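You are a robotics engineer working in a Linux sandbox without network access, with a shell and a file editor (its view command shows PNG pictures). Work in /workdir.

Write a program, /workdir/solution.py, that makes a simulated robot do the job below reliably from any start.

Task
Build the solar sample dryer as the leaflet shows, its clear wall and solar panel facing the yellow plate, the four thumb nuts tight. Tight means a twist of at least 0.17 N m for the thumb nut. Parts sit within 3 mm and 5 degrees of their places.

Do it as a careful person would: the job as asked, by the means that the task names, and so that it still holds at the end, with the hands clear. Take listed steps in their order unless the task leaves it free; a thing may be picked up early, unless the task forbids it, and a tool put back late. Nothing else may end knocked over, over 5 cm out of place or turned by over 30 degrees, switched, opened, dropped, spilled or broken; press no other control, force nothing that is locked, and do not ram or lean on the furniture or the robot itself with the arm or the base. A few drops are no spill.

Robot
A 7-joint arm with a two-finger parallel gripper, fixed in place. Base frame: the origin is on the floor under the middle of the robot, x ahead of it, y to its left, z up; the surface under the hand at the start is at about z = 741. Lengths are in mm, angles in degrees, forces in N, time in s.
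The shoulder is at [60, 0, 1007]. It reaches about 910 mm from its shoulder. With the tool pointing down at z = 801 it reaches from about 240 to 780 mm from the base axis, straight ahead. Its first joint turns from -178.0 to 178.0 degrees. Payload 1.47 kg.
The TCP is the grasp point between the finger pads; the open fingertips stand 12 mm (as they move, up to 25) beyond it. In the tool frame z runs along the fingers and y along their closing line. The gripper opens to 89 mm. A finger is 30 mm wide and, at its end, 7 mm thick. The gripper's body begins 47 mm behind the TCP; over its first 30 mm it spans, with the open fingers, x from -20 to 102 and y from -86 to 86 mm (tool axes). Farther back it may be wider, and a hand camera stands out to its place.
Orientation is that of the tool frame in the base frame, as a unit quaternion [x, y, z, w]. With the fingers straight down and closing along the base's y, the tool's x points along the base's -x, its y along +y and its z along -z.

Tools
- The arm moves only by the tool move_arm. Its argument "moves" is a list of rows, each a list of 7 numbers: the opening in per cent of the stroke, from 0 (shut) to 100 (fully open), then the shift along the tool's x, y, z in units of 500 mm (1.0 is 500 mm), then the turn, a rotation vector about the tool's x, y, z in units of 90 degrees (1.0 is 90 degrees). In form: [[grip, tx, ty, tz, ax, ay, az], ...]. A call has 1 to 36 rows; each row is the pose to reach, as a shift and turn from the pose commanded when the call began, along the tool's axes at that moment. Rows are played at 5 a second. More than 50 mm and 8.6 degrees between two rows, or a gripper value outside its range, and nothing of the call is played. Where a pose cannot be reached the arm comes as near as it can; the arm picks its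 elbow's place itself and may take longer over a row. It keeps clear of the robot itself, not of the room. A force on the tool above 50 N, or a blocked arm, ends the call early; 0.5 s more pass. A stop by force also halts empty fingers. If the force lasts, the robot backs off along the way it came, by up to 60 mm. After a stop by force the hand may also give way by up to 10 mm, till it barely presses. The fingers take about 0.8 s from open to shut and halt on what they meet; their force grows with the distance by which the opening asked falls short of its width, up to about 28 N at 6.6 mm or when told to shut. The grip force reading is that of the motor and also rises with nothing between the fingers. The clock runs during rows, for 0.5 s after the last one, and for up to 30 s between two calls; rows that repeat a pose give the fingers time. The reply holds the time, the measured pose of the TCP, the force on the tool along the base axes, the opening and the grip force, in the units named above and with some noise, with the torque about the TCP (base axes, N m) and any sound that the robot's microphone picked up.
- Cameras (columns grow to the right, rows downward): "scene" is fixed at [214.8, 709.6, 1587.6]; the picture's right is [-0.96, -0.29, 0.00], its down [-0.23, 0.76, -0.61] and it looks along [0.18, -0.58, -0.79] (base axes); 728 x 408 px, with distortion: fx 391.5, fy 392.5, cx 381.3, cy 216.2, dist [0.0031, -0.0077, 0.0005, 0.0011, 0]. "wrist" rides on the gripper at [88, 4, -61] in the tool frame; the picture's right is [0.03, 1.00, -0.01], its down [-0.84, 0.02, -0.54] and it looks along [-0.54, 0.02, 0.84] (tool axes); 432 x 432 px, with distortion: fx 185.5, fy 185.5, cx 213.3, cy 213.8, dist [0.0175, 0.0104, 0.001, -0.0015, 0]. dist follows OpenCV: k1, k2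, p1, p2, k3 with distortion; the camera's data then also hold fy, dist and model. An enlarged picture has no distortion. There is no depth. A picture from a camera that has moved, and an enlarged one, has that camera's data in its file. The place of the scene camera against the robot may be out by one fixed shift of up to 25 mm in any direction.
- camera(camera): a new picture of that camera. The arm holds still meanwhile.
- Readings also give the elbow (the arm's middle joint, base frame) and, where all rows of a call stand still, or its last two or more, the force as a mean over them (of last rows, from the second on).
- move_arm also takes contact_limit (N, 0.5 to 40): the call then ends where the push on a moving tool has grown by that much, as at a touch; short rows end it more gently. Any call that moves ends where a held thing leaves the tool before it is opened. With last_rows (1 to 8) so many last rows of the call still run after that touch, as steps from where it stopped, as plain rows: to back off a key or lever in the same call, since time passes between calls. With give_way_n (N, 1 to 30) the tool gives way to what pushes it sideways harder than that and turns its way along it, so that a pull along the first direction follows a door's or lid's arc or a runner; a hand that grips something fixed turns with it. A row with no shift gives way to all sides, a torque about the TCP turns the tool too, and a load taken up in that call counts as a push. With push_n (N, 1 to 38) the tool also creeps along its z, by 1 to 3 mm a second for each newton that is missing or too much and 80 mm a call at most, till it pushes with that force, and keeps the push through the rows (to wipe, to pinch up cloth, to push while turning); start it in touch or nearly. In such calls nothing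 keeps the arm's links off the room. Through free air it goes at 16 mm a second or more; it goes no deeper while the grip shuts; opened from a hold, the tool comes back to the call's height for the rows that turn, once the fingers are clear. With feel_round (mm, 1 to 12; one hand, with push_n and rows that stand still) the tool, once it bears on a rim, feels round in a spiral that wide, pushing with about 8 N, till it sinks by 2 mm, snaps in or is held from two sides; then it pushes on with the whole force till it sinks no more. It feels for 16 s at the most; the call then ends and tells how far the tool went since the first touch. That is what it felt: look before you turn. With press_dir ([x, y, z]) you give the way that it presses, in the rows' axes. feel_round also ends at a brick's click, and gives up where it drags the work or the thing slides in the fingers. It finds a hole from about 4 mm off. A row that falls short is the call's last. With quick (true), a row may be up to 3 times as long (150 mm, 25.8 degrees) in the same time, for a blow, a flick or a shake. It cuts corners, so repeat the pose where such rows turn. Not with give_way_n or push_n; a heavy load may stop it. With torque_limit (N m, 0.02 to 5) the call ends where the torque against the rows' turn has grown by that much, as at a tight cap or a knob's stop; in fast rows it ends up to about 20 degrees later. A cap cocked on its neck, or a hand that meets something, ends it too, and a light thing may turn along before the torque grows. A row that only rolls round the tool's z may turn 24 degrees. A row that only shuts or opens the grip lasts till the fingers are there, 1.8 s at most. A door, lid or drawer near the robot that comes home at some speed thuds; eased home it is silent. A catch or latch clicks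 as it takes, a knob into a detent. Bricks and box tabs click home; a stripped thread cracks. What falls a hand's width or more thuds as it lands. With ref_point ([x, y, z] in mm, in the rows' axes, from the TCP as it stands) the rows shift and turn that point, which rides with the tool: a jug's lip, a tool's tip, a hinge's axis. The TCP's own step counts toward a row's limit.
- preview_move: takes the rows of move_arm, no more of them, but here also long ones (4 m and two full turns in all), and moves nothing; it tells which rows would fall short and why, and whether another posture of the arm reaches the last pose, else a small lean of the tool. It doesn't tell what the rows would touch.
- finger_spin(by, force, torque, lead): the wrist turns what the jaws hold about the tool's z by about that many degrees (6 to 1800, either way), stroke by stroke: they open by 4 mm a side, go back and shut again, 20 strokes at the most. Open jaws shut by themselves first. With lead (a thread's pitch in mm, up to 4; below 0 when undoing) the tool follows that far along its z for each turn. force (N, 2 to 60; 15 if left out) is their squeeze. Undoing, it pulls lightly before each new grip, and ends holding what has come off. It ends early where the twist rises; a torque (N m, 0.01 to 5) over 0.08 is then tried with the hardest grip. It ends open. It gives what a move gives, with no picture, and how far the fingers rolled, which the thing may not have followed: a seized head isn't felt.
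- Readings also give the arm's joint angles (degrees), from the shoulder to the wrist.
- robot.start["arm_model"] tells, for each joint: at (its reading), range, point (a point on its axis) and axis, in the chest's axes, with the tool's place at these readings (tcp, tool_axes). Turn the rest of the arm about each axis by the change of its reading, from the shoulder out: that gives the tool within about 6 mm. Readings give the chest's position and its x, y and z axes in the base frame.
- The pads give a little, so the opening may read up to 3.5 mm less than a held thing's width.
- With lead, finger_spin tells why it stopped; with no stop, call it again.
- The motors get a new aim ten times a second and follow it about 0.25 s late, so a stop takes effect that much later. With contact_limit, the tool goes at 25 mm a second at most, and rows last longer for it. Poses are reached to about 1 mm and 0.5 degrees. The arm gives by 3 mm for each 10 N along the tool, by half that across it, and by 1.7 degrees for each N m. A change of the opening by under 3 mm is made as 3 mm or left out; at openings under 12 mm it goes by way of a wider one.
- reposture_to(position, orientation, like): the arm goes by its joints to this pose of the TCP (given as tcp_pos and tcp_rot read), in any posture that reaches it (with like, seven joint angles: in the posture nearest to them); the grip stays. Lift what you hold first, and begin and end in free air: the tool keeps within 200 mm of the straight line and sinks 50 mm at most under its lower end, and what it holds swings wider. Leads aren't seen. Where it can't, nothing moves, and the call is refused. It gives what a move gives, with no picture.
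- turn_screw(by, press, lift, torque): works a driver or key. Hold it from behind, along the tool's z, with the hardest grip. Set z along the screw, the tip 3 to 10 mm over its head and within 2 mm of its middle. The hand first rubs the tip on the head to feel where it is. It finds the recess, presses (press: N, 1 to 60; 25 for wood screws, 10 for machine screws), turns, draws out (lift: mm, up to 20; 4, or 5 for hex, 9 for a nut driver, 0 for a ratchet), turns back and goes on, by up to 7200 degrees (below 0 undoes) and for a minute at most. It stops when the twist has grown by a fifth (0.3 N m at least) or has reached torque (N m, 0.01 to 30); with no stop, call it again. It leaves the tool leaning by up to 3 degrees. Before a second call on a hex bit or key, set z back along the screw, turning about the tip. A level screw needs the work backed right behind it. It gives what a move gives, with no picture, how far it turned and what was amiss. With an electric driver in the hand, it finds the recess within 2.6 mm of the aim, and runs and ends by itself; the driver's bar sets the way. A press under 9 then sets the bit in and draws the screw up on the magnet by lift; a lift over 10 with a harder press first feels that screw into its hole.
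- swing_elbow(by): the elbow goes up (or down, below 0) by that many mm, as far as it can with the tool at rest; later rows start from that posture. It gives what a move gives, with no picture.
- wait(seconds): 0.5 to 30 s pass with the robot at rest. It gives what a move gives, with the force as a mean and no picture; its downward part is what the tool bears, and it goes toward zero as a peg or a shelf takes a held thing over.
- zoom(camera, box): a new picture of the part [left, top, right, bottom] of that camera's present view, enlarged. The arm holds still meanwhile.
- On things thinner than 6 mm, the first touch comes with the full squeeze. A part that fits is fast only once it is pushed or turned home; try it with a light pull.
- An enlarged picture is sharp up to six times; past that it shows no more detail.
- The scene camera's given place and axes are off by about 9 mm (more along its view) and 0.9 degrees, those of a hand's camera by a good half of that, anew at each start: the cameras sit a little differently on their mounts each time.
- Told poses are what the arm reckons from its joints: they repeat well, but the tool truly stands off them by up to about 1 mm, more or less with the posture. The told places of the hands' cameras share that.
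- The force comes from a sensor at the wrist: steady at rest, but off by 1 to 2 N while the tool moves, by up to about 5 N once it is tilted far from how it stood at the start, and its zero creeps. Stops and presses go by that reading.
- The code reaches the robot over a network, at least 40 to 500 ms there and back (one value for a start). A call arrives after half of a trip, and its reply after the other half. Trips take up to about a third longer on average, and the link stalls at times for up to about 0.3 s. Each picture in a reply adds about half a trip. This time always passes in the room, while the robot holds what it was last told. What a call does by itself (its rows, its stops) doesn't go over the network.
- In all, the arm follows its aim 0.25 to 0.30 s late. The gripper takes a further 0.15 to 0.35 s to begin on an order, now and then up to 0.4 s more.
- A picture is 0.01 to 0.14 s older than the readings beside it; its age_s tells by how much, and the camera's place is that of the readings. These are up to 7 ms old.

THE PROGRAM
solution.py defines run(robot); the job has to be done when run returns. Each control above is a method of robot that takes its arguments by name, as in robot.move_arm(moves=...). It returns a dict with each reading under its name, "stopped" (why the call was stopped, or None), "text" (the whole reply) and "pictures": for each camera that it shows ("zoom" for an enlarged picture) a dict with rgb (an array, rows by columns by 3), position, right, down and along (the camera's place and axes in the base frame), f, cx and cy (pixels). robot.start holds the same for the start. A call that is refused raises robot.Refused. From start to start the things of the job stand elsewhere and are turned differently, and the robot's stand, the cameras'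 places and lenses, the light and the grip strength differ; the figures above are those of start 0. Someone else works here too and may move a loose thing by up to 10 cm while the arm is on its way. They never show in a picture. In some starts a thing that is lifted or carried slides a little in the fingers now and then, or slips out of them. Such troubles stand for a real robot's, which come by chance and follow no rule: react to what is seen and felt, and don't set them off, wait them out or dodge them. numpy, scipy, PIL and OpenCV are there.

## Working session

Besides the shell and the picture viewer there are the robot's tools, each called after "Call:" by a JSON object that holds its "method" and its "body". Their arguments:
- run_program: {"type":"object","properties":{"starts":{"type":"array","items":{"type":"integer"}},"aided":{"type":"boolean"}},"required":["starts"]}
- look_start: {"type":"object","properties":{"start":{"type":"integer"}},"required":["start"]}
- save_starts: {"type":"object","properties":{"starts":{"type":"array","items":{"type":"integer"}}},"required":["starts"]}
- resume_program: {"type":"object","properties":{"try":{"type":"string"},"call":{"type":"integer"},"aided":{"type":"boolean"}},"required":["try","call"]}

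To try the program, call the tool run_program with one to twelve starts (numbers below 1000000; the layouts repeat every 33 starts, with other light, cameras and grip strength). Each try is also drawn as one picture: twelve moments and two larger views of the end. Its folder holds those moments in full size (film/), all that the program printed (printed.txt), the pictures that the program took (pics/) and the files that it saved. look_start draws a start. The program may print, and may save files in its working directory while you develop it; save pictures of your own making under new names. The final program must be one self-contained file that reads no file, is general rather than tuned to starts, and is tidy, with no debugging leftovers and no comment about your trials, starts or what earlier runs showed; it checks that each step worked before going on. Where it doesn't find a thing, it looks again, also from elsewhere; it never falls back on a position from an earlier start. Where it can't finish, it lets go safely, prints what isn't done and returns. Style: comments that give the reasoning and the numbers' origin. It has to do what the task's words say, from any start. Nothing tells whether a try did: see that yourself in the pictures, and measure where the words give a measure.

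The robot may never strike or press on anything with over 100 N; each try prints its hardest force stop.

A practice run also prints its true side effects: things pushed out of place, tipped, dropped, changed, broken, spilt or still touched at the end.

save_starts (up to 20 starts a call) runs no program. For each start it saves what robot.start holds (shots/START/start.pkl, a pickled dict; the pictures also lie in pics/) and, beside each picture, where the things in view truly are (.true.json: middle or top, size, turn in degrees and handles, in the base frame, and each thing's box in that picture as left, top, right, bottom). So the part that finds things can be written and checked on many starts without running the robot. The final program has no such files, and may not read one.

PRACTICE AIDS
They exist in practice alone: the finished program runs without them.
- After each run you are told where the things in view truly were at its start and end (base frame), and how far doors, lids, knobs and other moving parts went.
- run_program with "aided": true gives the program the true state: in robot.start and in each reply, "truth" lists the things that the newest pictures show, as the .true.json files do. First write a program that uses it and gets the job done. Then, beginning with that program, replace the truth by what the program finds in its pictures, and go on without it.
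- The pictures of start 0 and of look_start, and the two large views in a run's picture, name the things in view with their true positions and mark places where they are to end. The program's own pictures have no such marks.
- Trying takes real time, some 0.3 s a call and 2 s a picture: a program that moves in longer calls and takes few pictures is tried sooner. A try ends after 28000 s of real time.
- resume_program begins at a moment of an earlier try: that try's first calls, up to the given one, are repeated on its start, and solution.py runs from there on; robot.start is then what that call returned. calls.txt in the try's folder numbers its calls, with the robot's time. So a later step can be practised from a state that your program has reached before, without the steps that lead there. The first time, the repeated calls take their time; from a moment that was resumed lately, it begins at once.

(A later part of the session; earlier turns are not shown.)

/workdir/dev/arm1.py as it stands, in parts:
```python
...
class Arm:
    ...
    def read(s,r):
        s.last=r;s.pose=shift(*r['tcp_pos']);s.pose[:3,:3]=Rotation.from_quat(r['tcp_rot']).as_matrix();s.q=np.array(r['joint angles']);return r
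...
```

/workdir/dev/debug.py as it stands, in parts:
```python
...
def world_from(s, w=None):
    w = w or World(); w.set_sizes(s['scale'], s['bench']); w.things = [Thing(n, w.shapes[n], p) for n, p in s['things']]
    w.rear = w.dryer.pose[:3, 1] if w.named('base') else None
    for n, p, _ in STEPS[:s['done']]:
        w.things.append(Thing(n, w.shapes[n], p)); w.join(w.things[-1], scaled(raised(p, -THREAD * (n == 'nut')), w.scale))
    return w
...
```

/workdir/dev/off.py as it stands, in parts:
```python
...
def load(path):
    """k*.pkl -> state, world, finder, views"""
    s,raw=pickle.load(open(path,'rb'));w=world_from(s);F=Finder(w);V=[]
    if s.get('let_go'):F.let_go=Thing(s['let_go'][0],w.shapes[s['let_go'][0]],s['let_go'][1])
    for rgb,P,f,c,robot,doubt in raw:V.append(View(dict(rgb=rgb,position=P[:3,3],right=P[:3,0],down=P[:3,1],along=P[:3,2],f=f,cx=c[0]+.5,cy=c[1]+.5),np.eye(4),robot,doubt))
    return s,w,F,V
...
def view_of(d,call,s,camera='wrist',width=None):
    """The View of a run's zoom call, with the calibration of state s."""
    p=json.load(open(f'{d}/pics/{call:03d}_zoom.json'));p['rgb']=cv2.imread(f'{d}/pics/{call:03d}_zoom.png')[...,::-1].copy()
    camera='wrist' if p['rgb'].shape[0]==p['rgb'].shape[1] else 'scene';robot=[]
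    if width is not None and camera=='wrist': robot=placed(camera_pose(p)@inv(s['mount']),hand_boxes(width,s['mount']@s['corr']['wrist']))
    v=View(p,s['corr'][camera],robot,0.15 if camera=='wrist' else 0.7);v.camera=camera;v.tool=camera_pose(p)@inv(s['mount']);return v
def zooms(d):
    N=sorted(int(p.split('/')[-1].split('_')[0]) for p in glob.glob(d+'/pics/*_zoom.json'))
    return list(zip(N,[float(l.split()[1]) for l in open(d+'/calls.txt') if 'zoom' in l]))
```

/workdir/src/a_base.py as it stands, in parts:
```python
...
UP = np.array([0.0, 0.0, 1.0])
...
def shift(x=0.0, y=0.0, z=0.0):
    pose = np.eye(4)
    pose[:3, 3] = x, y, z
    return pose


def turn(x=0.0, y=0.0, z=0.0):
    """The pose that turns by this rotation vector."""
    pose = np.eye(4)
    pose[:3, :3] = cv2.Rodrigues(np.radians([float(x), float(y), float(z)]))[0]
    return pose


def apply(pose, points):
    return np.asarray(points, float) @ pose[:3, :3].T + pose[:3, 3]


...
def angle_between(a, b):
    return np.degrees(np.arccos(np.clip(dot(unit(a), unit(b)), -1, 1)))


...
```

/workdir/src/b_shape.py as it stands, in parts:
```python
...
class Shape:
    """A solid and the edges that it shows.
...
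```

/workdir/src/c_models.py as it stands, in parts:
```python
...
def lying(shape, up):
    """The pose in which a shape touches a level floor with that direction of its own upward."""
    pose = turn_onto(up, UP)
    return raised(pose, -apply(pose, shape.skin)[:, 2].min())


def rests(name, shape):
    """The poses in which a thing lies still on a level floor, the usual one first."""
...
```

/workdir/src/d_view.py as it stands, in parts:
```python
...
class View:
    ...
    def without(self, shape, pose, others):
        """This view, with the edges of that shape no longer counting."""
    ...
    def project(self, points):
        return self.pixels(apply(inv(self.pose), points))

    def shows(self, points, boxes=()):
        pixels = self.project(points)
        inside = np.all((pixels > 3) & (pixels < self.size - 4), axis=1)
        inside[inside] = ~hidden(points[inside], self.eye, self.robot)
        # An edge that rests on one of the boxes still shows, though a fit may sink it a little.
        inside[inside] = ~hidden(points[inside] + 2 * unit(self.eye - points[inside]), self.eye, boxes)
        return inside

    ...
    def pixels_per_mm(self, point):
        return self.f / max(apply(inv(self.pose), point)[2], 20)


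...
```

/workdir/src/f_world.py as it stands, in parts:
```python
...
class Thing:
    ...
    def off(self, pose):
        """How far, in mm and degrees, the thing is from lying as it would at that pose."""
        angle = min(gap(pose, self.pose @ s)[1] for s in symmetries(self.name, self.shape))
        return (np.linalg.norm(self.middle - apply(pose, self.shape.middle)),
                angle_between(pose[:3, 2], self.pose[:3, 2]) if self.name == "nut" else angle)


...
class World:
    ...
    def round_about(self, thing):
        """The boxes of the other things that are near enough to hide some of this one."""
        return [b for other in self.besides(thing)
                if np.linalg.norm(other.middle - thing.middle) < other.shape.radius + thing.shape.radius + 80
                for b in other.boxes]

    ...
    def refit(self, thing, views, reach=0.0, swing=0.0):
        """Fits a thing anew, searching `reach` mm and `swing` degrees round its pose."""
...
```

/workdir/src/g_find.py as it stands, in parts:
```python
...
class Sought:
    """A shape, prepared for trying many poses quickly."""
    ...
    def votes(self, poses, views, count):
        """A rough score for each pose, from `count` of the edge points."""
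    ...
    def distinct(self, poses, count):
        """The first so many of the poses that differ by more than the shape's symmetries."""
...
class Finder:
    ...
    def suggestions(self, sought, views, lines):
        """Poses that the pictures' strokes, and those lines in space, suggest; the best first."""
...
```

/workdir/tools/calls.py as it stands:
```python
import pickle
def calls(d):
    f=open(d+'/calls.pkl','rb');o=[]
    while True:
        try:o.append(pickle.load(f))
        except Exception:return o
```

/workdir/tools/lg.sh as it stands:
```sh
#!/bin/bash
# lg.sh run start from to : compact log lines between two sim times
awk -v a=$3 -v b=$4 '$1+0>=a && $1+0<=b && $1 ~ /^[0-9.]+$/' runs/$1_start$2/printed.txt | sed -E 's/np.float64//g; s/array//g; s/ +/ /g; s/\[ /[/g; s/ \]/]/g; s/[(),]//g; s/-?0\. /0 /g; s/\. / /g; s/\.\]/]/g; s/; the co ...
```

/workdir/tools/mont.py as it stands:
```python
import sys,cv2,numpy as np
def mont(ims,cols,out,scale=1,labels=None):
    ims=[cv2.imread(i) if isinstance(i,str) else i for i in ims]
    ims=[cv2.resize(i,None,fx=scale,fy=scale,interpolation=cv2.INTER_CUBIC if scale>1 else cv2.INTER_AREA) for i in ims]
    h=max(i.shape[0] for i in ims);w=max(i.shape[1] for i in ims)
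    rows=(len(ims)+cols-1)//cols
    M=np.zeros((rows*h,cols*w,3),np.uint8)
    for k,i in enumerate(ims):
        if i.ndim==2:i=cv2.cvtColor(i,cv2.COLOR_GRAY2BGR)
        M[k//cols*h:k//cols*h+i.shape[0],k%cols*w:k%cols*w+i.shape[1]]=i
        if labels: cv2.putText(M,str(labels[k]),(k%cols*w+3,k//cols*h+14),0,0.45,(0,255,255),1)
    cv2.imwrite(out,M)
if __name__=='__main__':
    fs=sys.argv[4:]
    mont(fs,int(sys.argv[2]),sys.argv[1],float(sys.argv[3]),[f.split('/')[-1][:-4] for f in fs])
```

```bash
cd /workdir && tools/lg.sh 027 73 980 1420 170 | grep -v "host\|align\|placed"; ls runs/027_start73 | grep -E "pick_nut" | tr '\n' ' '; sed -n '/def make_shapes/,/^def hand_boxes/p' src/c_models.py
```

```text
 982.5 SABOTAGE nut 6 39
 985.9 TROUBLE the nut slipped out
 997.9 keep 8 round
 997.9 found nut [[642 239 748] 1 [0.87 6]]
 997.9 plan nut [0 0 0.8 [22 629 770 0 -1 8] 24 0 0.1 [30 592 891 0 0 -4]]
1011.3 look nut [0.1 -0.1 -0.4 -0.9 0.6 0] [0.8]
1013.3 look nut [-0.2 0.1 0.1 0 0.1 3.8] [0.74 0.75]
1017.8 width 21.6 23.12 [1.03 -0.52 3.07]
1023.8 hold [-0.6 -0.2 -0.2 0 0 -0] 0.7 0.54
1023.8 pin [-0.39 0.03 -0.01 0.07 -0.26 -0] 0.45
1028.2 down [0 -0.2 -3.7 -0.2 0 -0] [0.3 0 0.5]
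1030.3 hold [0.2 -0.1 0 0 -0.4 0] 0.71 0.71
1035.2 hold [1.7 0 -2.6 0 -9.2 -0] 0.36 0.64
1035.2 pin [-0.39 0.05 -0.01 0.25 -0.41 -0] 0.46
1039.8 down [-0.1 -0.1 -3.6 0 0 -0] [0.4 0.3 1]
1041.8 hold [0.1 0 -0.1 0 -0.1 -0] 0.81 0.81
1046.8 hold [0 0 -1.4 0 -6.3 0] 0.47 0.69
1046.8 pin [-0.05 -0.12 0 0.04 -0.29 -0] 0.47
1051.2 down [-0.5 0 -1.1 0.2 -0.1 0.2] [0.4 0 1.3]
1053.2 hold [0.2 0 -0.2 0 0.6 0] 0.73 0.73
1059.7 sits nut [0.2 -0.5 0 0 0 -59.8] 0.53 0.06
1127.5 spin None 1080.0 [-0.01 0.15 -0.01] []
1187.5 spin None 900.0 [0.04 0.12 -0.01] []
1221.2 spin the twist at the wrist rose to the torque asked for 193.0 [0 0.07 -0.01] []
1225.6 nut down [3.88 0.39]
1225.6 TROUBLE a nut is tight but not down on the roof
1236.6 reposture [16.2 4.2 25.1 107.3 -2.6 52.9 2.4]
1241.2 keep 9 round
1241.2 sits nut [0.4 0.3 -3.4 -0.7 -0.3 0] 3.43 0.74
1241.2 plan nut [0 0 0.7 [30 589 882 0 -1 -33] 24 0 0.1 [30 589 891 0 0 -3]]
1251.2 look nut [-0.2 -0.2 -0.4 0.6 0.1 3.8] [0.86]
1253.0 look nut [0 0.1 0.4 0 0.1 3.8] [0.69 0.66]
1257.7 width 21.6 23.12 [0.67 -0.12 1.96]
1259.0 caught [-3.2 -1.2 0.9] [-0.02 0.22 -0.19]
1262.8 caught [2 -0.2 1] [0.14 0.17 -0.05]
1267.5 caught [0.8 -1.5 -6.6] [-0.05 0.15 -0.1]
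1275.6 TROUBLE the nut is caught
1286.5 keep 10 round
1286.5 sits nut [0.4 0.3 -3.1 -0.6 -0.2 7.1] 3.19 0.67
1286.5 plan nut [0 0 0.7 [30 589 882 0 -1 -10] 24 0 0.1 [30 589 891 0 0 -3]]
1296.0 look nut [0 0.4 -0.7 0.5 0 0] [0.86]
1297.8 look nut [0 0 0.2 -0.1 0.2 0] [0.79 0.81]
1302.5 width 22.9 23.12 [1.8 -2.21 0.85]
1303.7 caught [1.2 -0.9 1] [0 0.02 0.01]
1307.5 caught [2.1 -1.3 -7.2] [0.09 0.09 -0.1]
1311.8 caught [1.1 -4.4 -6.7] [-0.08 -0.03 -0.06]
1318.6 TROUBLE the nut is caught
1321.8 travel off [2.17 1.05] [26.7 -25.9 -1.3 146.8 0.7 27.1 -0.7] [25.46 -25.81 0 147.07 -0.37 26.76 0.6]
1327.3 travel off [3.23 0.92] [31.4 18.9 5.4 82.5 -1 70.8 0.6] [35.93 18.63 0 83.2 -0.03 70.18 0.23]
1329.3 travel off [3.11 0.74] [33.4 -13.5 7.3 135.9 5.3 25.7 -4] [40.87 -13.17 0 136.27 -0.34 24.92 0.54]
1329.3 keep 11 round
1329.3 sits nut [0.4 0.5 0 0.2 -1.7 8.1] 0.51 1.66
1336.3 travel off [3.03 0.74] [27.2 24.9 3.6 92.8 -1 62.4 0.4] [30.09 24.98 0 92.97 0 62.07 0]
1340.3 spin the jaws are shut and hold nothing 0.0 [-0.01 0.09 0] []
1343.5 TROUBLE a nut did not come tight
1353.6 keep 12 round
1353.6 sits nut [0.5 0.6 0 0.9 -2.4 8.1] 0.5 2.6
1415.5 spin the twist at the wrist rose to the torque asked for 610.0 [0.05 0.11 -0.01] []
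1419.9 nut down [0.44 0.16]
1419.9 STEP nut
1419.9 plan nut [0 1 0.3 [52 539 775 -2 10 12] 21 1 0.5 [37 725 892 -1 10 4]]
d084_pick_nut.jpg d087_pick_nut.jpg d112_pick_nut.jpg d115_pick_nut.jpg d122_pick_nut.jpg d133_pick_nut.jpg d144_pick_nut.jpg def make_shapes(scale):
    sides = (-1, 1)
    cell_x, cell_y = 102.4 / 6, 49.0 / 2
    cells = [PANEL_FACE @ shift((i - 2.5) * cell_x, j * cell_y / 2) for i in range(6) for j in sides]
    return {
        "base": Shape(
            scale, 3, [box(209.6, 169.6, (0, DECK)), box(100.3, (-85.4, -79.7), (2, DECK + 0.4))],
            cylinders=[(x, y, 3, DECK, 119) for x, y in RODS],
            circles=[(x, y, ROD_TOP, 2.1) for x, y in RODS],
            lines=[line for x, y in RODS for line in outline(25.4, 25.4, shift(x, y, DECK))]),
        "post": Shape(
            scale, 2, [box((2.45 * a, 11.93 * a), (2.45 * b, 11.93 * b), (0, 95)) for a, b in QUARTERS],
            circles=[(0, 0, z, 4.6) for z in (0, 95)], filling=[box(13, 13, (0, 95))]),
        "black wall": Shape(scale, 2, [box(LONG_WALL, 3.9, (0, WALL_HEIGHT))]),
        "clear wall": Shape(scale, 2, [box(LONG_WALL, 3.9, (0, WALL_HEIGHT))]),
        "louvred wall": Shape(scale, 2, [box(SHORT_WALL, 3.9, (0, WALL_HEIGHT))]),
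        "screen": Shape(
            scale, 3, [box((73 * s, 80.9 * s), 101.8, (0, SCREEN_HEIGHT)) for s in sides]
            + [box(146, (45.1 * s, 50.9 * s), (0, 15.5)) for s in sides]
            + [box(39.6, 11.8, (3, HANDLE_TOP)), box(146, 90.2, (0, 3))]),
        "roof": Shape(
            scale, 3, [box(203.8, 163.8, (0, 6))] + square_tube(52.2, 46, (6, 20))
            + square_tube(20.9, 13, (6, 26), shift(y=MAST_Y)),
            circles=[(x, y, 6, 3.6) for x, y in RODS], lines=outline(36, 36, shift(z=6))),
        "nut": Shape(scale, 1.5, cylinders=[(0, 0, 12.23, 4, 14), (0, 0, 7.3, 0, 4)],
                     circles=[(0, 0, 14, 3.9), (0, 0, 0, 5)]),
        "fan": Shape(scale, 2, [box(43.8, 43.8, (0, 28))], circles=[(0, 0, z, 19) for z in (0, 28)],
                     lines=[line for a in (0, 90) for line in outline(38, 3.5, turn(z=a))[1::2]]),
        "mast": Shape(
            scale, 2, [box(12, 12, (1.3, MAST_LENGTH - 1.3))], filling=[box(9.8, 9.8, (0, MAST_LENGTH))],
            lines=[line for z in (0, MAST_LENGTH) for line in outline(9.9, 9.9, shift(z=z))]),
        "panel": Shape(
            scale, 3, [box(109.9, 55.9, (-6, 0), PANEL_FACE), box(19, 19, (0, 30))],
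            lines=[line for cell in cells for line in outline(cell_x - 0.6, cell_y - 0.6, cell)]),
        "rod": Shape(scale, 0.6, cylinders=[(0, 0, 2.7, -9, -1.5)], circles=[(0, 0, 0, 2.1)]),  # its tip
        "rack": Shape(scale, 4, [box(180, 140, (0, RACK_TOP))],
                      lines=[line for y, length in RACK_SLOTS
                             for line in outline(length, 6, shift(0, y, RACK_TOP))]),
        "leaflet": Shape(scale, 8, [box(420, (6, 306), (-0.5, 0), turn(x=60))],
                         filling=[box(416, (40, 304), (-60, -1), turn(x=60)), box(200, (10, 160), (0, 2))]),
        "holder": Shape(scale, 3, [box(49.6, (-20, 129), (0, HOLDER_FLOOR)),
                                   *square_tube(28, 13.5, (HOLDER_FLOOR, 23)),
                                   box(11.7, 11.7, (HOLDER_FLOOR, PEG_TOP), shift(y=PEG_Y))]),
    }


def symmetries(name, shape):
    """The turns that leave a thing looking the same."""
    ways = {"post": 4, "fan": 4, "mast": 4, "nut": 12, "screen": 2, "wall": 2}
    kind = name.split()[-1]
    flips = (0, 180) if kind in ("post", "mast", "wall") else (0,)
    return [about(shape.middle, turn(x=flip)) @ turn(z=yaw)
            for flip in flips for yaw in np.arange(0, 360, 360 / ways.get(kind, 1))]


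def lying(shape, up):
    """The pose in which a shape touches a level floor with that direction of its own upward."""
    pose = turn_onto(up, UP)
    return raised(pose, -apply(pose, shape.skin)[:, 2].min())


def rests(name, shape):
    """The poses in which a thing lies still on a level floor, the usual one first."""
    kind, side = name.split()[-1], (0, 1, 0)
    ups = {"wall": [side], "post": [side], "mast": [side],
           "screen": [side, -UP], "nut": [side, -UP], "fan": [side, -UP],
           "panel": [(0, -0.92, 0.39), (0, 0.77, 0.63), -PANEL_FACE[:3, 2],  # the faces of its convex hull
                     (0.41, 0, 0.91), (-0.41, 0, 0.91), (0.57, -0.28, 0.77), (-0.57, -0.28, 0.77)]}
    return [shift()] * (kind != "wall") + [lying(shape, up) for up in ups.get(kind, [])]


# ---------------------------------------------------------------------------------------------
# The robot's own geometry, from its data sheet and its arm model
# ---------------------------------------------------------------------------------------------

SHOULDER = np.array([60.0, 0.0, 1007.0])
UPPER_ARM, UPPER_CRANK = 297.7, 10.16  # length, and angle to the axis of joint 3
FOREARM, FORE_CRANK = 351.2, 12.75  # length, and angle to the axis of joint 5
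WRIST_ASIDE, WRIST_BEHIND = 76.0, 247.0  # from the TCP to where joints 5 and 6 cross
STROKE = 89.0
ROUGH_BENCH = 741.0  # good to about 10 mm; only aims the first pictures


def fingertip(opening):
    """How far the tips stand beyond the TCP (measured by touch): the fingers swing on arcs."""
    return np.interp(opening, [0, 27, 40, 54, 72, 89], [25.4, 25.4, 24.5, 22.7, 18.8, 12.9])


def hand_boxes(opening, camera):
```

```bash
cd /workdir && python tools/mont.py v/a.png 4 0.55 runs/027_start83/d105_pick_nut.jpg runs/027_start83/d108_pick_nut.jpg runs/027_start73/d087_pick_nut.jpg runs/027_start73/d112_pick_nut.jpg; python - <<'E'
import pickle
s=pickle.load(open('/workdir/runs/027_start73/checkpoints.pkl','rb'))[-1]
for t in s['truth']:
    if t['name']=='thumb nut' and t['centre'][2]>850: print({k:t[k] for k in ('centre','tilt','size')})
E
```

```text
{'centre': [641.0, 437.0, 899.0], 'tilt': 0, 'size': [23.0, 23.0, 13.0]}
{'centre': [641.0, 435.0, 863.0], 'tilt': 0, 'size': [23.0, 23.0, 13.0]}
```

View /workdir/v/a.png

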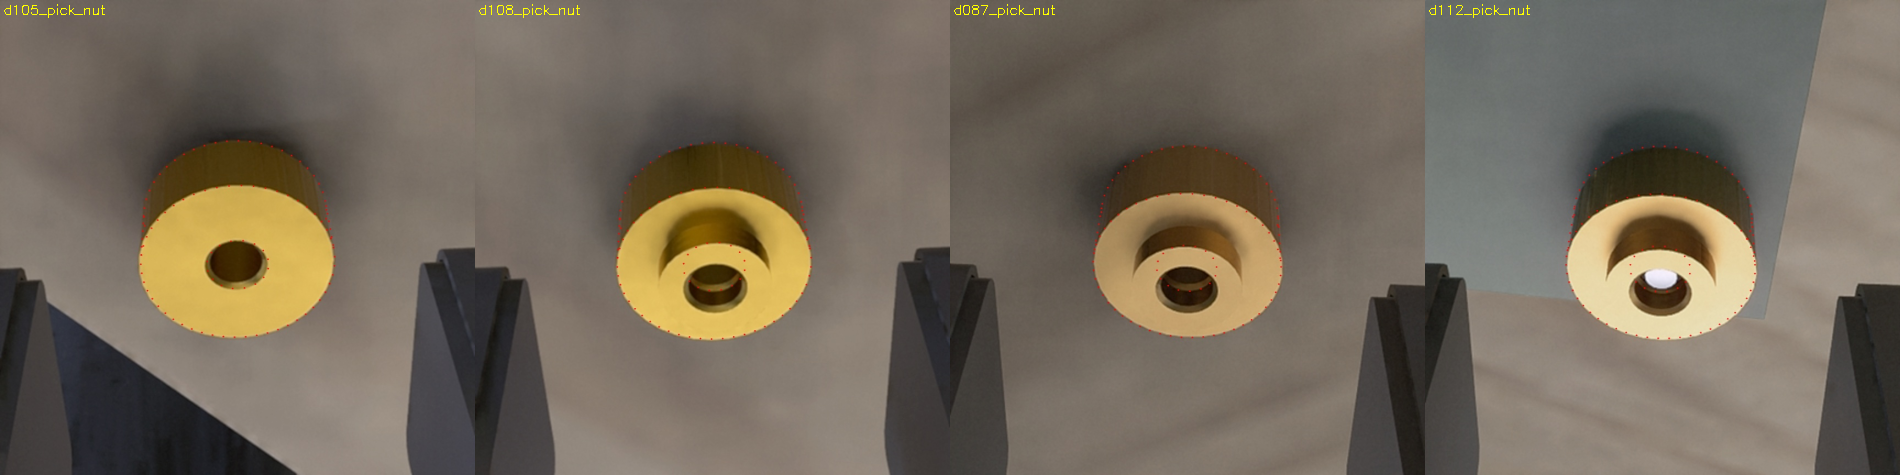

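```bash
cd /workdir && cat src/b_shape.py && cat > dev/x_nut2.py <<'E'
exec(open('dev/off.py').read())
for d,t in (('runs/027_start83',1430),('runs/027_start73',1008)):
    C=pickle.load(open(d+'/checkpoints.pkl','rb'));Z=zooms(d);s=[c for c in C if c['time']<t-1][-1]
    N=[n for n,t_ in Z if t_>=t][:2];w=world_from(s);V=[view_of(d,n,s,width=39) for n in N]
    xy={'83':(107,426),'73':(642,239)}[d[-2:]]
    for rc,rh,hc in ((7.3,5,4),(7.3,3.9,4),(7,3.9,4),(6.8,3.9,4),(7,3.7,4),(7,4.1,4),(7,3.9,3.6),(7,3.9,4.4)):
        S=Shape(w.scale,1.5,cylinders=[(0,0,12.23,4,14),(0,0,rc,4-hc,4)],circles=[(0,0,14,3.9),(0,0,4-hc,rh)])
        n=Thing('nut',S,shift(*xy,w.bench)@lying(S,-UP));a=w.refit(n,V,4,0);print(rc,rh,hc,np.array(a),n.middle-[*xy,w.bench])
    n=Thing('nut',w.shapes['nut'],shift(*xy,w.bench-4));a=w.refit(n,V,4,0);print('upright',np.array(a),n.middle-[*xy,w.bench])
E
python dev/x_nut2.py
```

```text
# ---------------------------------------------------------------------------------------------
# Solids made of boxes and upright cylinders
# ---------------------------------------------------------------------------------------------

CORNERS = np.array(list(itertools.product((-1.0, 1.0), repeat=3)))
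QUARTERS = [(1, 1), (-1, 1), (-1, -1), (1, -1)]


def box(x, y, z, frame=np.eye(4)):
    """A box as (pose, half sizes). A side is a (from, to) pair, or a length about the origin."""
    ends = np.array([sorted(s) if np.ndim(s) else (-s / 2, s / 2) for s in (x, y, z)], float)
    return frame @ shift(*ends.mean(1)), (ends[:, 1] - ends[:, 0]) / 2


def square_tube(outer, inner, z, frame=np.eye(4)):
    rims = [(s * inner / 2, s * outer / 2) for s in (-1, 1)]
    return [box(r, outer, z, frame) for r in rims] + [box(inner, r, z, frame) for r in rims]


def outline(width, depth, frame):
    """The four sides of a rectangle, each as a pair of points."""
    corners = apply(frame, [(a * width / 2, b * depth / 2, 0) for a, b in QUARTERS])
    return list(zip(corners, np.roll(corners, 1, 0)))


def placed(pose, boxes):
    return [(pose @ frame, half) for frame, half in boxes]


def in_boxes(points, boxes):
    """The points in the axes of each box (box, point, axis), and the boxes' half sizes."""
    frames = np.array([frame for frame, _ in boxes])
    local = (np.atleast_2d(points)[None] - frames[:, None, :3, 3]) @ frames[:, :3, :3]
    return local, np.array([half for _, half in boxes])[:, None]


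def box_distances(points, boxes):
    """The distance (box, point) of each point from each box; below zero inside."""
    local, half = in_boxes(points, boxes)
    beyond = np.abs(local) - half
    return np.linalg.norm(np.maximum(beyond, 0), axis=2) + np.minimum(beyond.max(2), 0)


def distances(points, boxes):
    return box_distances(points, boxes).min(0) if boxes else np.full(len(points), np.inf)


def boxes_near(point, radius, boxes):
    if not boxes:
        return []
    return [b for b, d in zip(boxes, box_distances(point, boxes)[:, 0]) if d < radius]


def hidden(points, eye, boxes):
    """Which points have a box between them and the eye."""
    if not boxes or not len(points):
        return np.zeros(len(points), bool)
    start, half = in_boxes(points, boxes)
    way = in_boxes(eye, boxes)[0] - start + 1e-9
    # Boxes are shrunk a hair so that they don't hide their own edges.
    a, b = (0.03 - half - start) / way, (half - 0.03 - start) / way
    enter, leave = np.minimum(a, b).max(2), np.maximum(a, b).min(2)
    return ((enter < leave) & (leave > 0) & (enter < 1)).any(0)


def skin(boxes, spacing):
    """Points that cover the faces of the boxes, and their middles."""
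    points = [[frame[:3, 3] for frame, _ in boxes]]
    for frame, half in boxes:
        ticks = [np.linspace(-1, 1, int(np.ceil(2 * h / spacing)) + 1) for h in half]
        grid = np.stack(np.meshgrid(*ticks), -1).reshape(-1, 3)
        points.append(apply(frame, grid[np.abs(grid).max(1) == 1] * half))
    return np.concatenate(points)


def line_samples(a, b, spacing):
    """Rows of point and direction along a line, keeping off its ends."""
    a, b = np.asarray(a, float), np.asarray(b, float)
    count = max(6, int(np.linalg.norm(b - a) / spacing + 1.37))  # short edges tell where a part ends
    along = (np.arange(count)[:, None] + 0.5) / count
    return np.c_[a + along * (b - a), np.tile(unit(b - a), (count, 1))]


def circle_samples(x, y, z, radius, spacing):
    count = 4 * max(3, int(1.6 * radius / spacing + 0.37))
    a = (np.arange(count) + 0.5) * 2 * np.pi / count
    c, s = np.cos(a), np.sin(a)
    return np.c_[x + radius * c, y + radius * s, z + 0 * a, -s, c, 0 * a]


class Shape:
    """A solid and the edges that it shows.

    cylinders: (x, y, radius, bottom, top). circles (x, y, z, radius) and lines (pairs of points)
    are the rims of holes and printed marks. filling: boxes that are solid but show no edges.
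    """

    def __init__(self, scale, spacing, boxes=(), cylinders=(), circles=(), lines=(), filling=()):
        circles = [*circles, *[(x, y, z, r) for x, y, r, *ends in cylinders for z in ends]]
        runs = [line_samples(a, b, spacing) for a, b in lines] + self.box_edges(list(boxes), spacing)
        self.edges = np.concatenate(runs + [circle_samples(*c, spacing) for c in circles])
        self.edges[:, :3] *= scale
        self.spacing = spacing
        self.cylinders = np.reshape(cylinders, (-1, 5)) * scale
        # The stretches that a line finder may pick up; it sees a round rim as short chords.
        sides = [(1.5 * run[0, :3] - 0.5 * run[1, :3], 1.5 * run[-1, :3] - 0.5 * run[-2, :3])
                 for run in runs[len(lines):] if len(run) > 2]
        sides += [[(x + 0.97 * r, y + 0.45 * r * s, z) for s in (-1, 1)] for x, y, z, r in circles if r > 10]
        self.sides = np.array(sides) * scale
        # A fan of inscribed boxes stands in for a cylinder as an obstacle.
        cores = [box(1.84 * r, 0.76 * r, ends, shift(x, y) @ turn(z=a))
                 for x, y, r, *ends in cylinders for a in (0, 45, 90, 135)]
        self.boxes = [(scaled(frame, scale), half * scale) for frame, half in [*boxes, *cores, *filling]]
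        self.skin = skin(self.boxes, 14)
        # The way that each printed mark faces; zero for the other edges.
        marks = self.edges[:sum(map(len, runs[:len(lines)])), :3]
        self.facing = np.zeros((len(self.edges), 3))
        self.facing[:len(marks)] = unit(np.transpose(
            [distances(marks + d, self.boxes) - distances(marks - d, self.boxes) for d in 0.1 * np.eye(3)]))
        self.measure()

    def measure(self):
        self.middle, self.size = (self.skin.min(0) + self.skin.max(0)) / 2, np.ptp(self.skin, axis=0)
        self.radius = np.linalg.norm(self.skin - self.middle, axis=1).max()

    def joined(self, other, pose):
        """This shape with another one standing upright on it at that pose."""
        both = copy.copy(self)
        edges = np.c_[apply(pose, other.edges[:, :3]), other.edges[:, 3:] @ pose[:3, :3].T]
        x, y, z = pose[:3, 3]
        both.edges = np.r_[self.edges, edges]
        both.facing = np.r_[self.facing, other.facing @ pose[:3, :3].T]
        both.sides = np.r_[self.sides, apply(pose, other.sides)]
        both.cylinders = np.r_[self.cylinders, other.cylinders + [x, y, 0, z, z]]
        both.boxes = self.boxes + placed(pose, other.boxes)
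        both.skin = np.r_[self.skin, apply(pose, other.skin)]
        both.measure()
        return both

    @staticmethod
    def box_edges(boxes, spacing):
        """Edges of the union: round a true edge, one or three of the four quarters are solid."""
        edges = []
        for (frame, half), axis, (a, b) in itertools.product(boxes, range(3), QUARTERS):
            along, u, v = np.roll(np.eye(3), -axis, 0)
            ends = apply(frame, [(a * u + b * v + s * along) * half for s in (-1, 1)])
            rows = line_samples(*ends, spacing)
            solid = sum(distances(rows[:, :3] + frame[:3, :3] @ (c * u + d * v) * 0.1, boxes) < 0
                        for c, d in QUARTERS)
            edges.append(rows[solid % 2 == 1])
        return edges

    def edges_from(self, eye):
        """The edges that show from a point in the shape's own axes."""
        # Seen from under 8 degrees, the marks on a face would all crowd onto its outline.
        slants = dot(unit(eye - self.edges[:, :3]), self.facing)
        edges = [self.edges[(slants > np.sin(np.radians(8))) | ~self.facing.any(1)]]
        for x, y, radius, bottom, top in self.cylinders:
            way = eye[:2] - (x, y)
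            if np.hypot(*way) > 2 * radius:
                spread = np.arccos(radius / np.hypot(*way))
                for a in np.radians(heading(way)) + np.array([-spread, spread]):
                    side = x + radius * np.cos(a), y + radius * np.sin(a)
                    edges.append(line_samples((*side, bottom), (*side, top), 2 * self.spacing))
        edges = np.concatenate(edges)
        return edges[~hidden(edges[:, :3], eye, self.boxes)]


7.3 5 4 [ 0.53  2.    0.46 88.97] [ 0.28 -0.04  7.23]
7.3 3.9 4 [  0.61   2.     0.53 116.37] [ 0.28 -0.03  7.26]
7 3.9 4 [  0.69   2.     0.6  135.99] [0.28 0.02 7.29]
6.8 3.9 4 [  0.66   2.     0.57 125.3 ] [0.28 0.03 7.29]
7 3.7 4 [  0.67   2.     0.58 129.08] [0.28 0.02 7.26]
7 4.1 4 [  0.67   2.     0.58 128.23] [ 0.28 -0.    7.23]
7 3.9 3.6 [  0.66   2.     0.57 123.46] [ 0.28 -0.01  7.09]
7 3.9 4.4 [  0.67   2.     0.58 127.13] [ 0.28 -0.    7.39]
upright [  0.79   2.     0.69 105.96] [0.28 0.11 3.58]
7.3 5 4 [ 0.54  2.    0.47 94.31] [-0.48  0.23  6.75]
7.3 3.9 4 [  0.63   2.     0.54 120.6 ] [-0.47  0.23  6.76]
7 3.9 4 [  0.69   2.     0.6  137.45] [-0.42  0.22  6.79]
6.8 3.9 4 [  0.65   2.     0.56 124.37] [-0.39  0.23  6.81]
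7 3.7 4 [  0.68   2.     0.59 131.66] [-0.42  0.22  6.77]
7 4.1 4 [  0.68   2.     0.59 131.61] [-0.43  0.22  6.75]
7 3.9 3.6 [  0.65   2.     0.57 122.2 ] [-0.44  0.22  6.6 ]
7 3.9 4.4 [  0.66   2.     0.57 125.72] [-0.44  0.22  6.92]
upright [ 0.74  2.    0.65 97.58] [-0.41  0.23  3.05]
```

```bash
cd /workdir && cat > dev/x_see.py <<'E'
"""x_see.py out half k.pkl x,y,z [k.pkl x,y,z ...]: crops round a point from kept views"""
exec(open('dev/off.py').read())
half=float(sys.argv[2]);rows=[]
for k,p in zip(sys.argv[3::2],sys.argv[4::2]):
    s,w,F,V=load(k);p=np.array(eval(p),float);ims=[]
    for v in V:
        if not v.shows(p[None]).any():continue
        c=v.project(p);z=150/(half*v.pixels_per_mm(p))
        ims.append(cv2.warpAffine(v.rgb[...,::-1],np.array([[z,0,150-z*c[0]],[0,z,150-z*c[1]]]),(300,300),flags=cv2.INTER_CUBIC))
    rows.append(np.hstack((ims+[np.zeros((300,300,3),np.uint8)]*6)[:6]))
cv2.imwrite(sys.argv[1],np.vstack(rows))
E
tools/lg.sh 027 44 935 1200 150; tools/lg.sh 027 70 940 1200 150; ls runs/027_start44/k* runs/027_start70/k* | tr '\n' ' '
```

```text
 941.3 look nut [-0.1 -0.2 0 0 0 -3.6] [0.93]
 944.0 look nut [0 0 0 0 0 -0] [0.93 0.9]
 949.4 width 23.2 24.31 [0.23 -0.84 -0.61]
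 951.1 stopped stopped in row 1: the held thing left the tool [0.6 0.3] [0.6 -1 -0.8] 
 951.1 TROUBLE the nut slipped out
 965.3 keep 4 round
 965.3 found nut []
 990.7 travel off [3.49 0.19] [-4.9 -41.3 -29.5 134.2 -23.8 72.5 22.1] [-46.56 -35.04 0 135.36 -0.1 67.69 0.47]
 990.7 reposture [-4.9 -41.3 -29.5 134.2 -23.8 72.5 22.1]
 999.8 reposture [-55.5 8.9 -33.6 100 7.4 42.6 -4.5]
1012.7 reposture [-47.8 8.4 27.2 99.9 -6.5 42.8 4.4]
1025.5 reposture [15.2 8.5 28.5 100 -6.7 42.7 4.8]
1036.2 keep 5 survey
1036.2 found nut []
1036.2 reposture [65.7 8.5 29.5 100 -6.7 42.7 4.7]
1064.6 reposture [52.8 -4.2 -34.9 117.7 -3.5 49.7 2.7]
1074.2 keep 6 round
1074.2 found nut []
1093.8 keep 7 round
1093.8 found nut []
1112.1 reposture [48.6 -18 26.9 135.4 13.6 37.4 -9.8]
1117.0 keep 8 round
1117.0 found nut []
1146.5 keep 9 round
1146.5 found nut []
 940.1 width 22.8 22.81 [0.14 -0.39 -0.3]
 944.5 SABOTAGE nut 52 75
 947.3 TROUBLE the nut slipped out
 956.6 reposture [46.1 6.7 28 109.5 -5.7 40.4 4.7]
 961.8 keep 6 round
 961.8 found nut []
 982.8 reposture [73.1 -40.3 -28.9 131.2 -22.7 74.5 21.5]
 992.5 reposture [-10.6 -39.4 -26.6 131.7 -20.7 73.3 19.6]
1014.3 reposture [-4.9 9.4 28.9 96.3 -7.7 45.8 5.6]
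1024.6 reposture [48.5 9.1 26.7 96.5 -6.8 45.5 5.1]
1033.0 keep 7 survey
1033.0 found nut []
1064.6 keep 8 round
1064.6 found nut []
1084.3 keep 9 round
1084.3 found nut []
1107.0 keep 10 round
1107.0 found nut []
1127.5 keep 11 round
1127.5 found nut []
runs/027_start44/k01_survey.pkl runs/027_start44/k02_round.pkl runs/027_start44/k03_round.pkl runs/027_start44/k04_round.pkl runs/027_start44/k05_survey.pkl runs/027_start44/k06_round.pkl runs/027_start44/k07_round.pkl runs/027_start44/k08_round.pkl runs/027_start44/k09_round.pkl runs/027_start70/k01_survey.pkl runs/027_start70/k02_round.pkl runs/027_start70/k03_round.pkl runs/027_start70/k04_round.pkl runs/027_start70/k05_round.pkl runs/027_start70/k06_round.pkl runs/027_start70/k07_survey.pkl runs/027_start70/k08_round.pkl runs/027_start70/k09_round.pkl runs/027_start70/k10_round.pkl runs/027_start70/k11_round.pkl 
```

```bash
cd /workdir && python dev/x_see.py v/a.png 40 runs/027_start44/k04_round.pkl 264,393,745 runs/027_start44/k08_round.pkl 264,393,745 runs/027_start70/k06_round.pkl 333,533,760 runs/027_start70/k09_round.pkl 333,533,760
```

```text
(no output)
```

View /workdir/v/a.png

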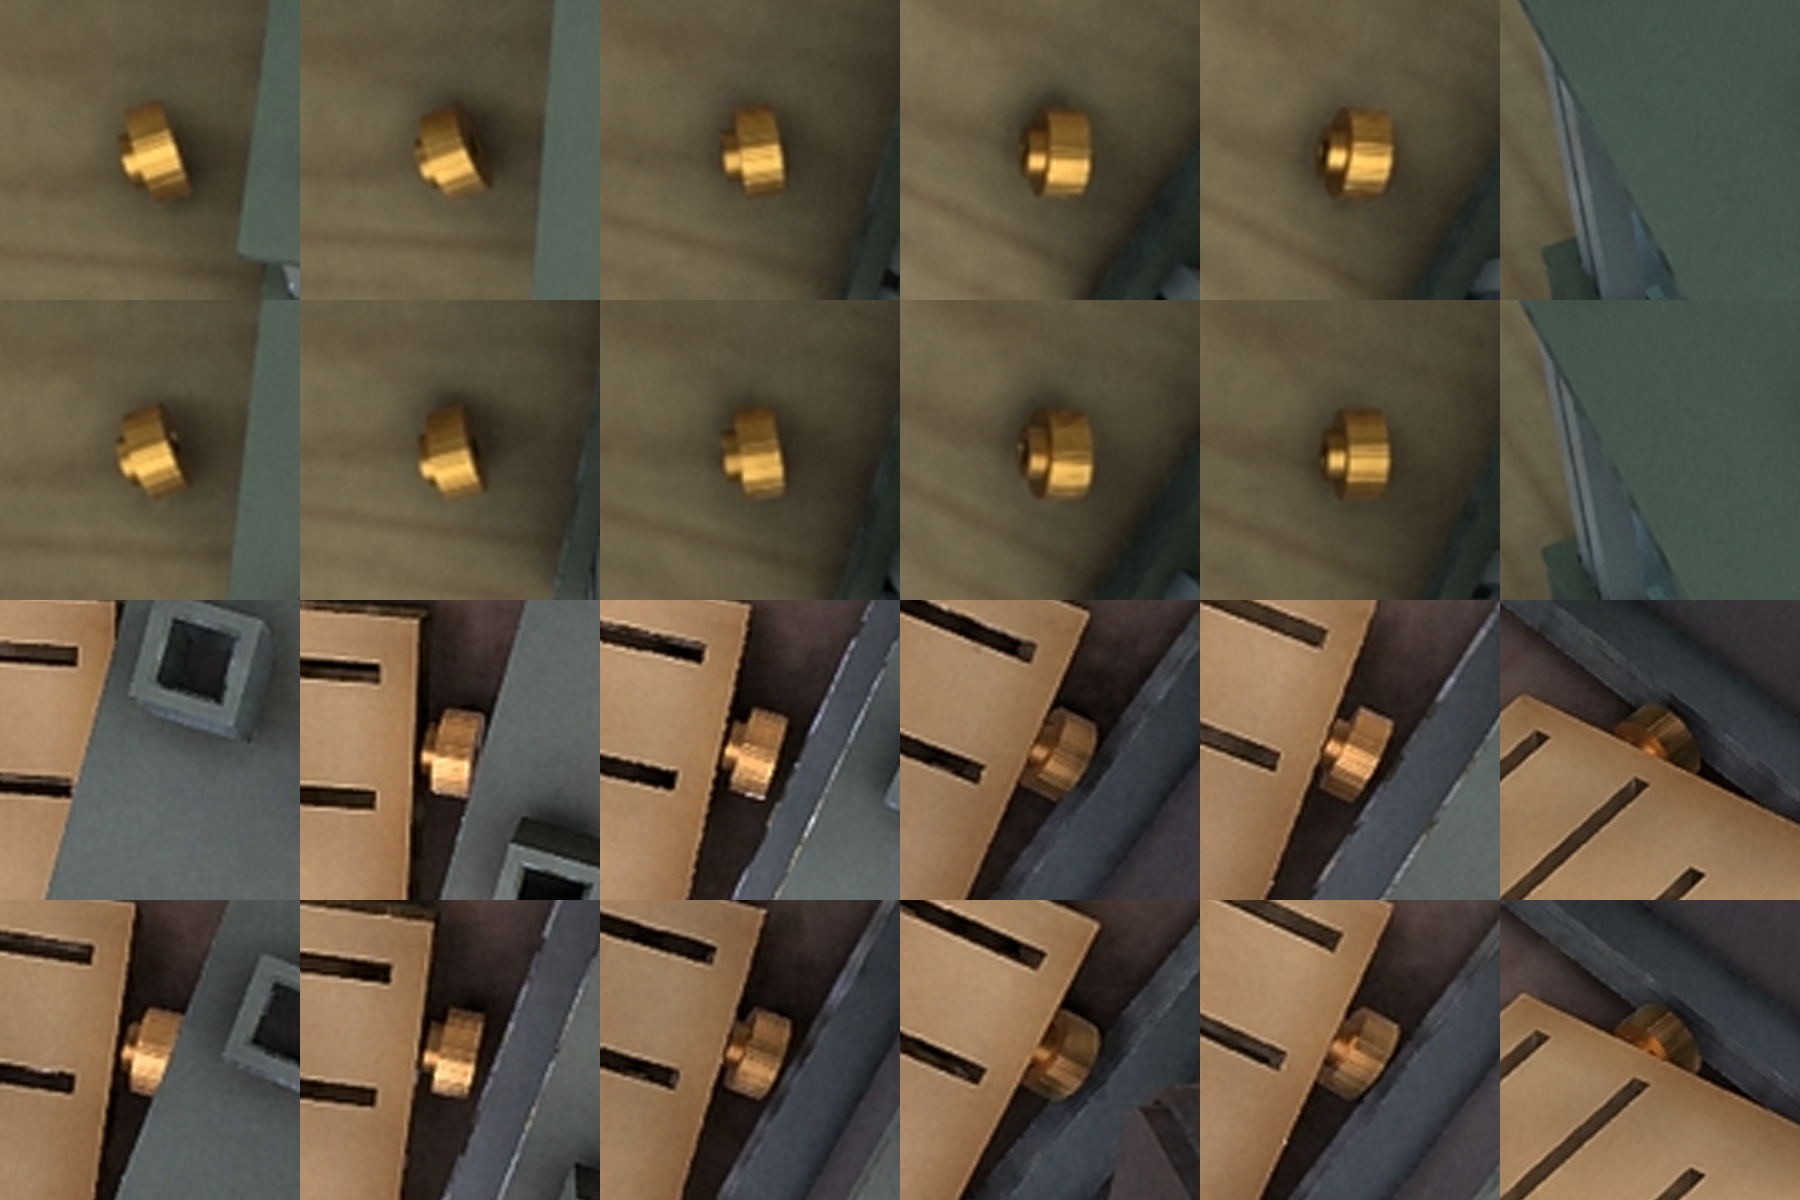

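```bash
cd /workdir && sed -n 1,24p src/c_models.py && cat > dev/x_nut3.py <<'E'
exec(open('dev/off.py').read())
for k,p in (('runs/027_start44/k04_round.pkl',(264,393,745)),('runs/027_start70/k06_round.pkl',(333,533,760))):
    s,w,F,V=load(k);S=w.shapes['nut'];so=Sought('nut',S);r=[]
    for yaw in range(0,360,20):
        L=turn(z=yaw)@so.rests[1];n=Thing('nut',S,shift(*(p-apply(L,S.middle))[:2],w.bench)@L);a=w.refit(n,V,3,10);r.append((a.evidence,a,n))
    _,a,n=max(r,key=lambda e:e[0]);print(np.array(a),n.middle,n.pose[:3,2],so.votes(n.pose[None],V,160),[so.votes(n.pose[None],[v],60)[0].round(2) for v in V])
    U=V
    for t in w.things:U=[v.without(t.shape,t.pose,w.round_about(t)) for v in U]
    P=F.suggestions(so,U,[]);P=np.array(so.distinct(P,12));print([(apply(q,S.middle).round().tolist(),round(angle_between(q[:3,2],n.pose[:3,2])),round(v,2)) for q,v in zip(P,so.votes(P,U,160))][:7])
E
python dev/x_nut3.py
```

```text
# ---------------------------------------------------------------------------------------------
# The kit. Sizes are measured from enlarged pictures, for a base 210 mm long; all parts share one
# scale, which is measured on the base. A part's origin is the middle of its foot. The base's
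# yellow plate, and the low edge of the solar panel, are on the side of -y.
# ---------------------------------------------------------------------------------------------

RODS = [(85 * a, 65 * b) for a, b in QUARTERS]
POCKET_FLOOR, DECK, EAVES, ROOF_TOP, ROD_TOP = 17, 22, 112, 118, 129  # heights over the bench
WALL_HEIGHT, LONG_WALL, SHORT_WALL = 88, 153.6, 113.6
SCREEN_HEIGHT, HANDLE_TOP = 38, 34
MAST_Y, MAST_LENGTH = 60, 75  # the mast's socket lies behind the roof's middle
PANEL_BORE = 18  # depth of the socket under the panel
PANEL_FACE = shift(z=30) @ turn(x=20) @ shift(z=6)
RACK_SLOTS = [(-54, 120), (-18, 120), (18, 160), (54, 160)]  # place and length
RACK_FLOOR, RACK_TOP = 4, 20
HOLDER_FLOOR, PEG_TOP, PEG_Y = 6, 32, 90  # the holder's origin lies under the mast's place

# Large things come first: once they are known, their edges can't be taken for small ones.
KIT = {"base": 1, "leaflet": 1, "rack": 1, "roof": 1, "screen": 2, "black wall": 1, "clear wall": 1,
       "louvred wall": 2, "holder": 1, "panel": 1, "post": 4, "fan": 1, "nut": 4, "mast": 1}


def make_shapes(scale):
    sides = (-1, 1)
[ 0.38  5.    0.36 85.82] [263.75 392.24 744.94] [ 0.97 -0.25 -0.  ] [0.25] [np.float64(0.19), np.float64(0.25), np.float64(0.18), np.float64(0.3), np.float64(0.25), np.float64(0.01)]
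[([265.0, 392.0, 741.0], 90, np.float64(0.34)), ([267.0, 393.0, 741.0], 90, np.float64(0.31)), ([264.0, 388.0, 741.0], 90, np.float64(0.27)), ([421.0, 288.0, 766.0], 90, np.float64(0.26)), ([262.0, 391.0, 741.0], 90, np.float64(0.26)), ([393.0, 148.0, 741.0], 90, np.float64(0.25)), ([427.0, 282.0, 766.0], 90, np.float64(0.24))]
[ 0.41  4.11  0.38 76.81] [332.89 532.62 759.29] [ 0.66 -0.76 -0.  ] [0.15] [np.float64(-0.11), np.float64(0.18), np.float64(0.25), np.float64(0.15), np.float64(0.15), np.float64(0.09)]
[([555.0, 656.0, 755.0], 90, np.float64(0.32)), ([362.0, 506.0, 866.0], 90, np.float64(0.27)), ([362.0, 509.0, 866.0], 90, np.float64(0.27)), ([638.0, 634.0, 757.0], 90, np.float64(0.26)), ([354.0, 508.0, 866.0], 90, np.float64(0.26)), ([359.0, 511.0, 866.0], 90, np.float64(0.25)), ([356.0, 505.0, 866.0], 90, np.float64(0.25))]
```

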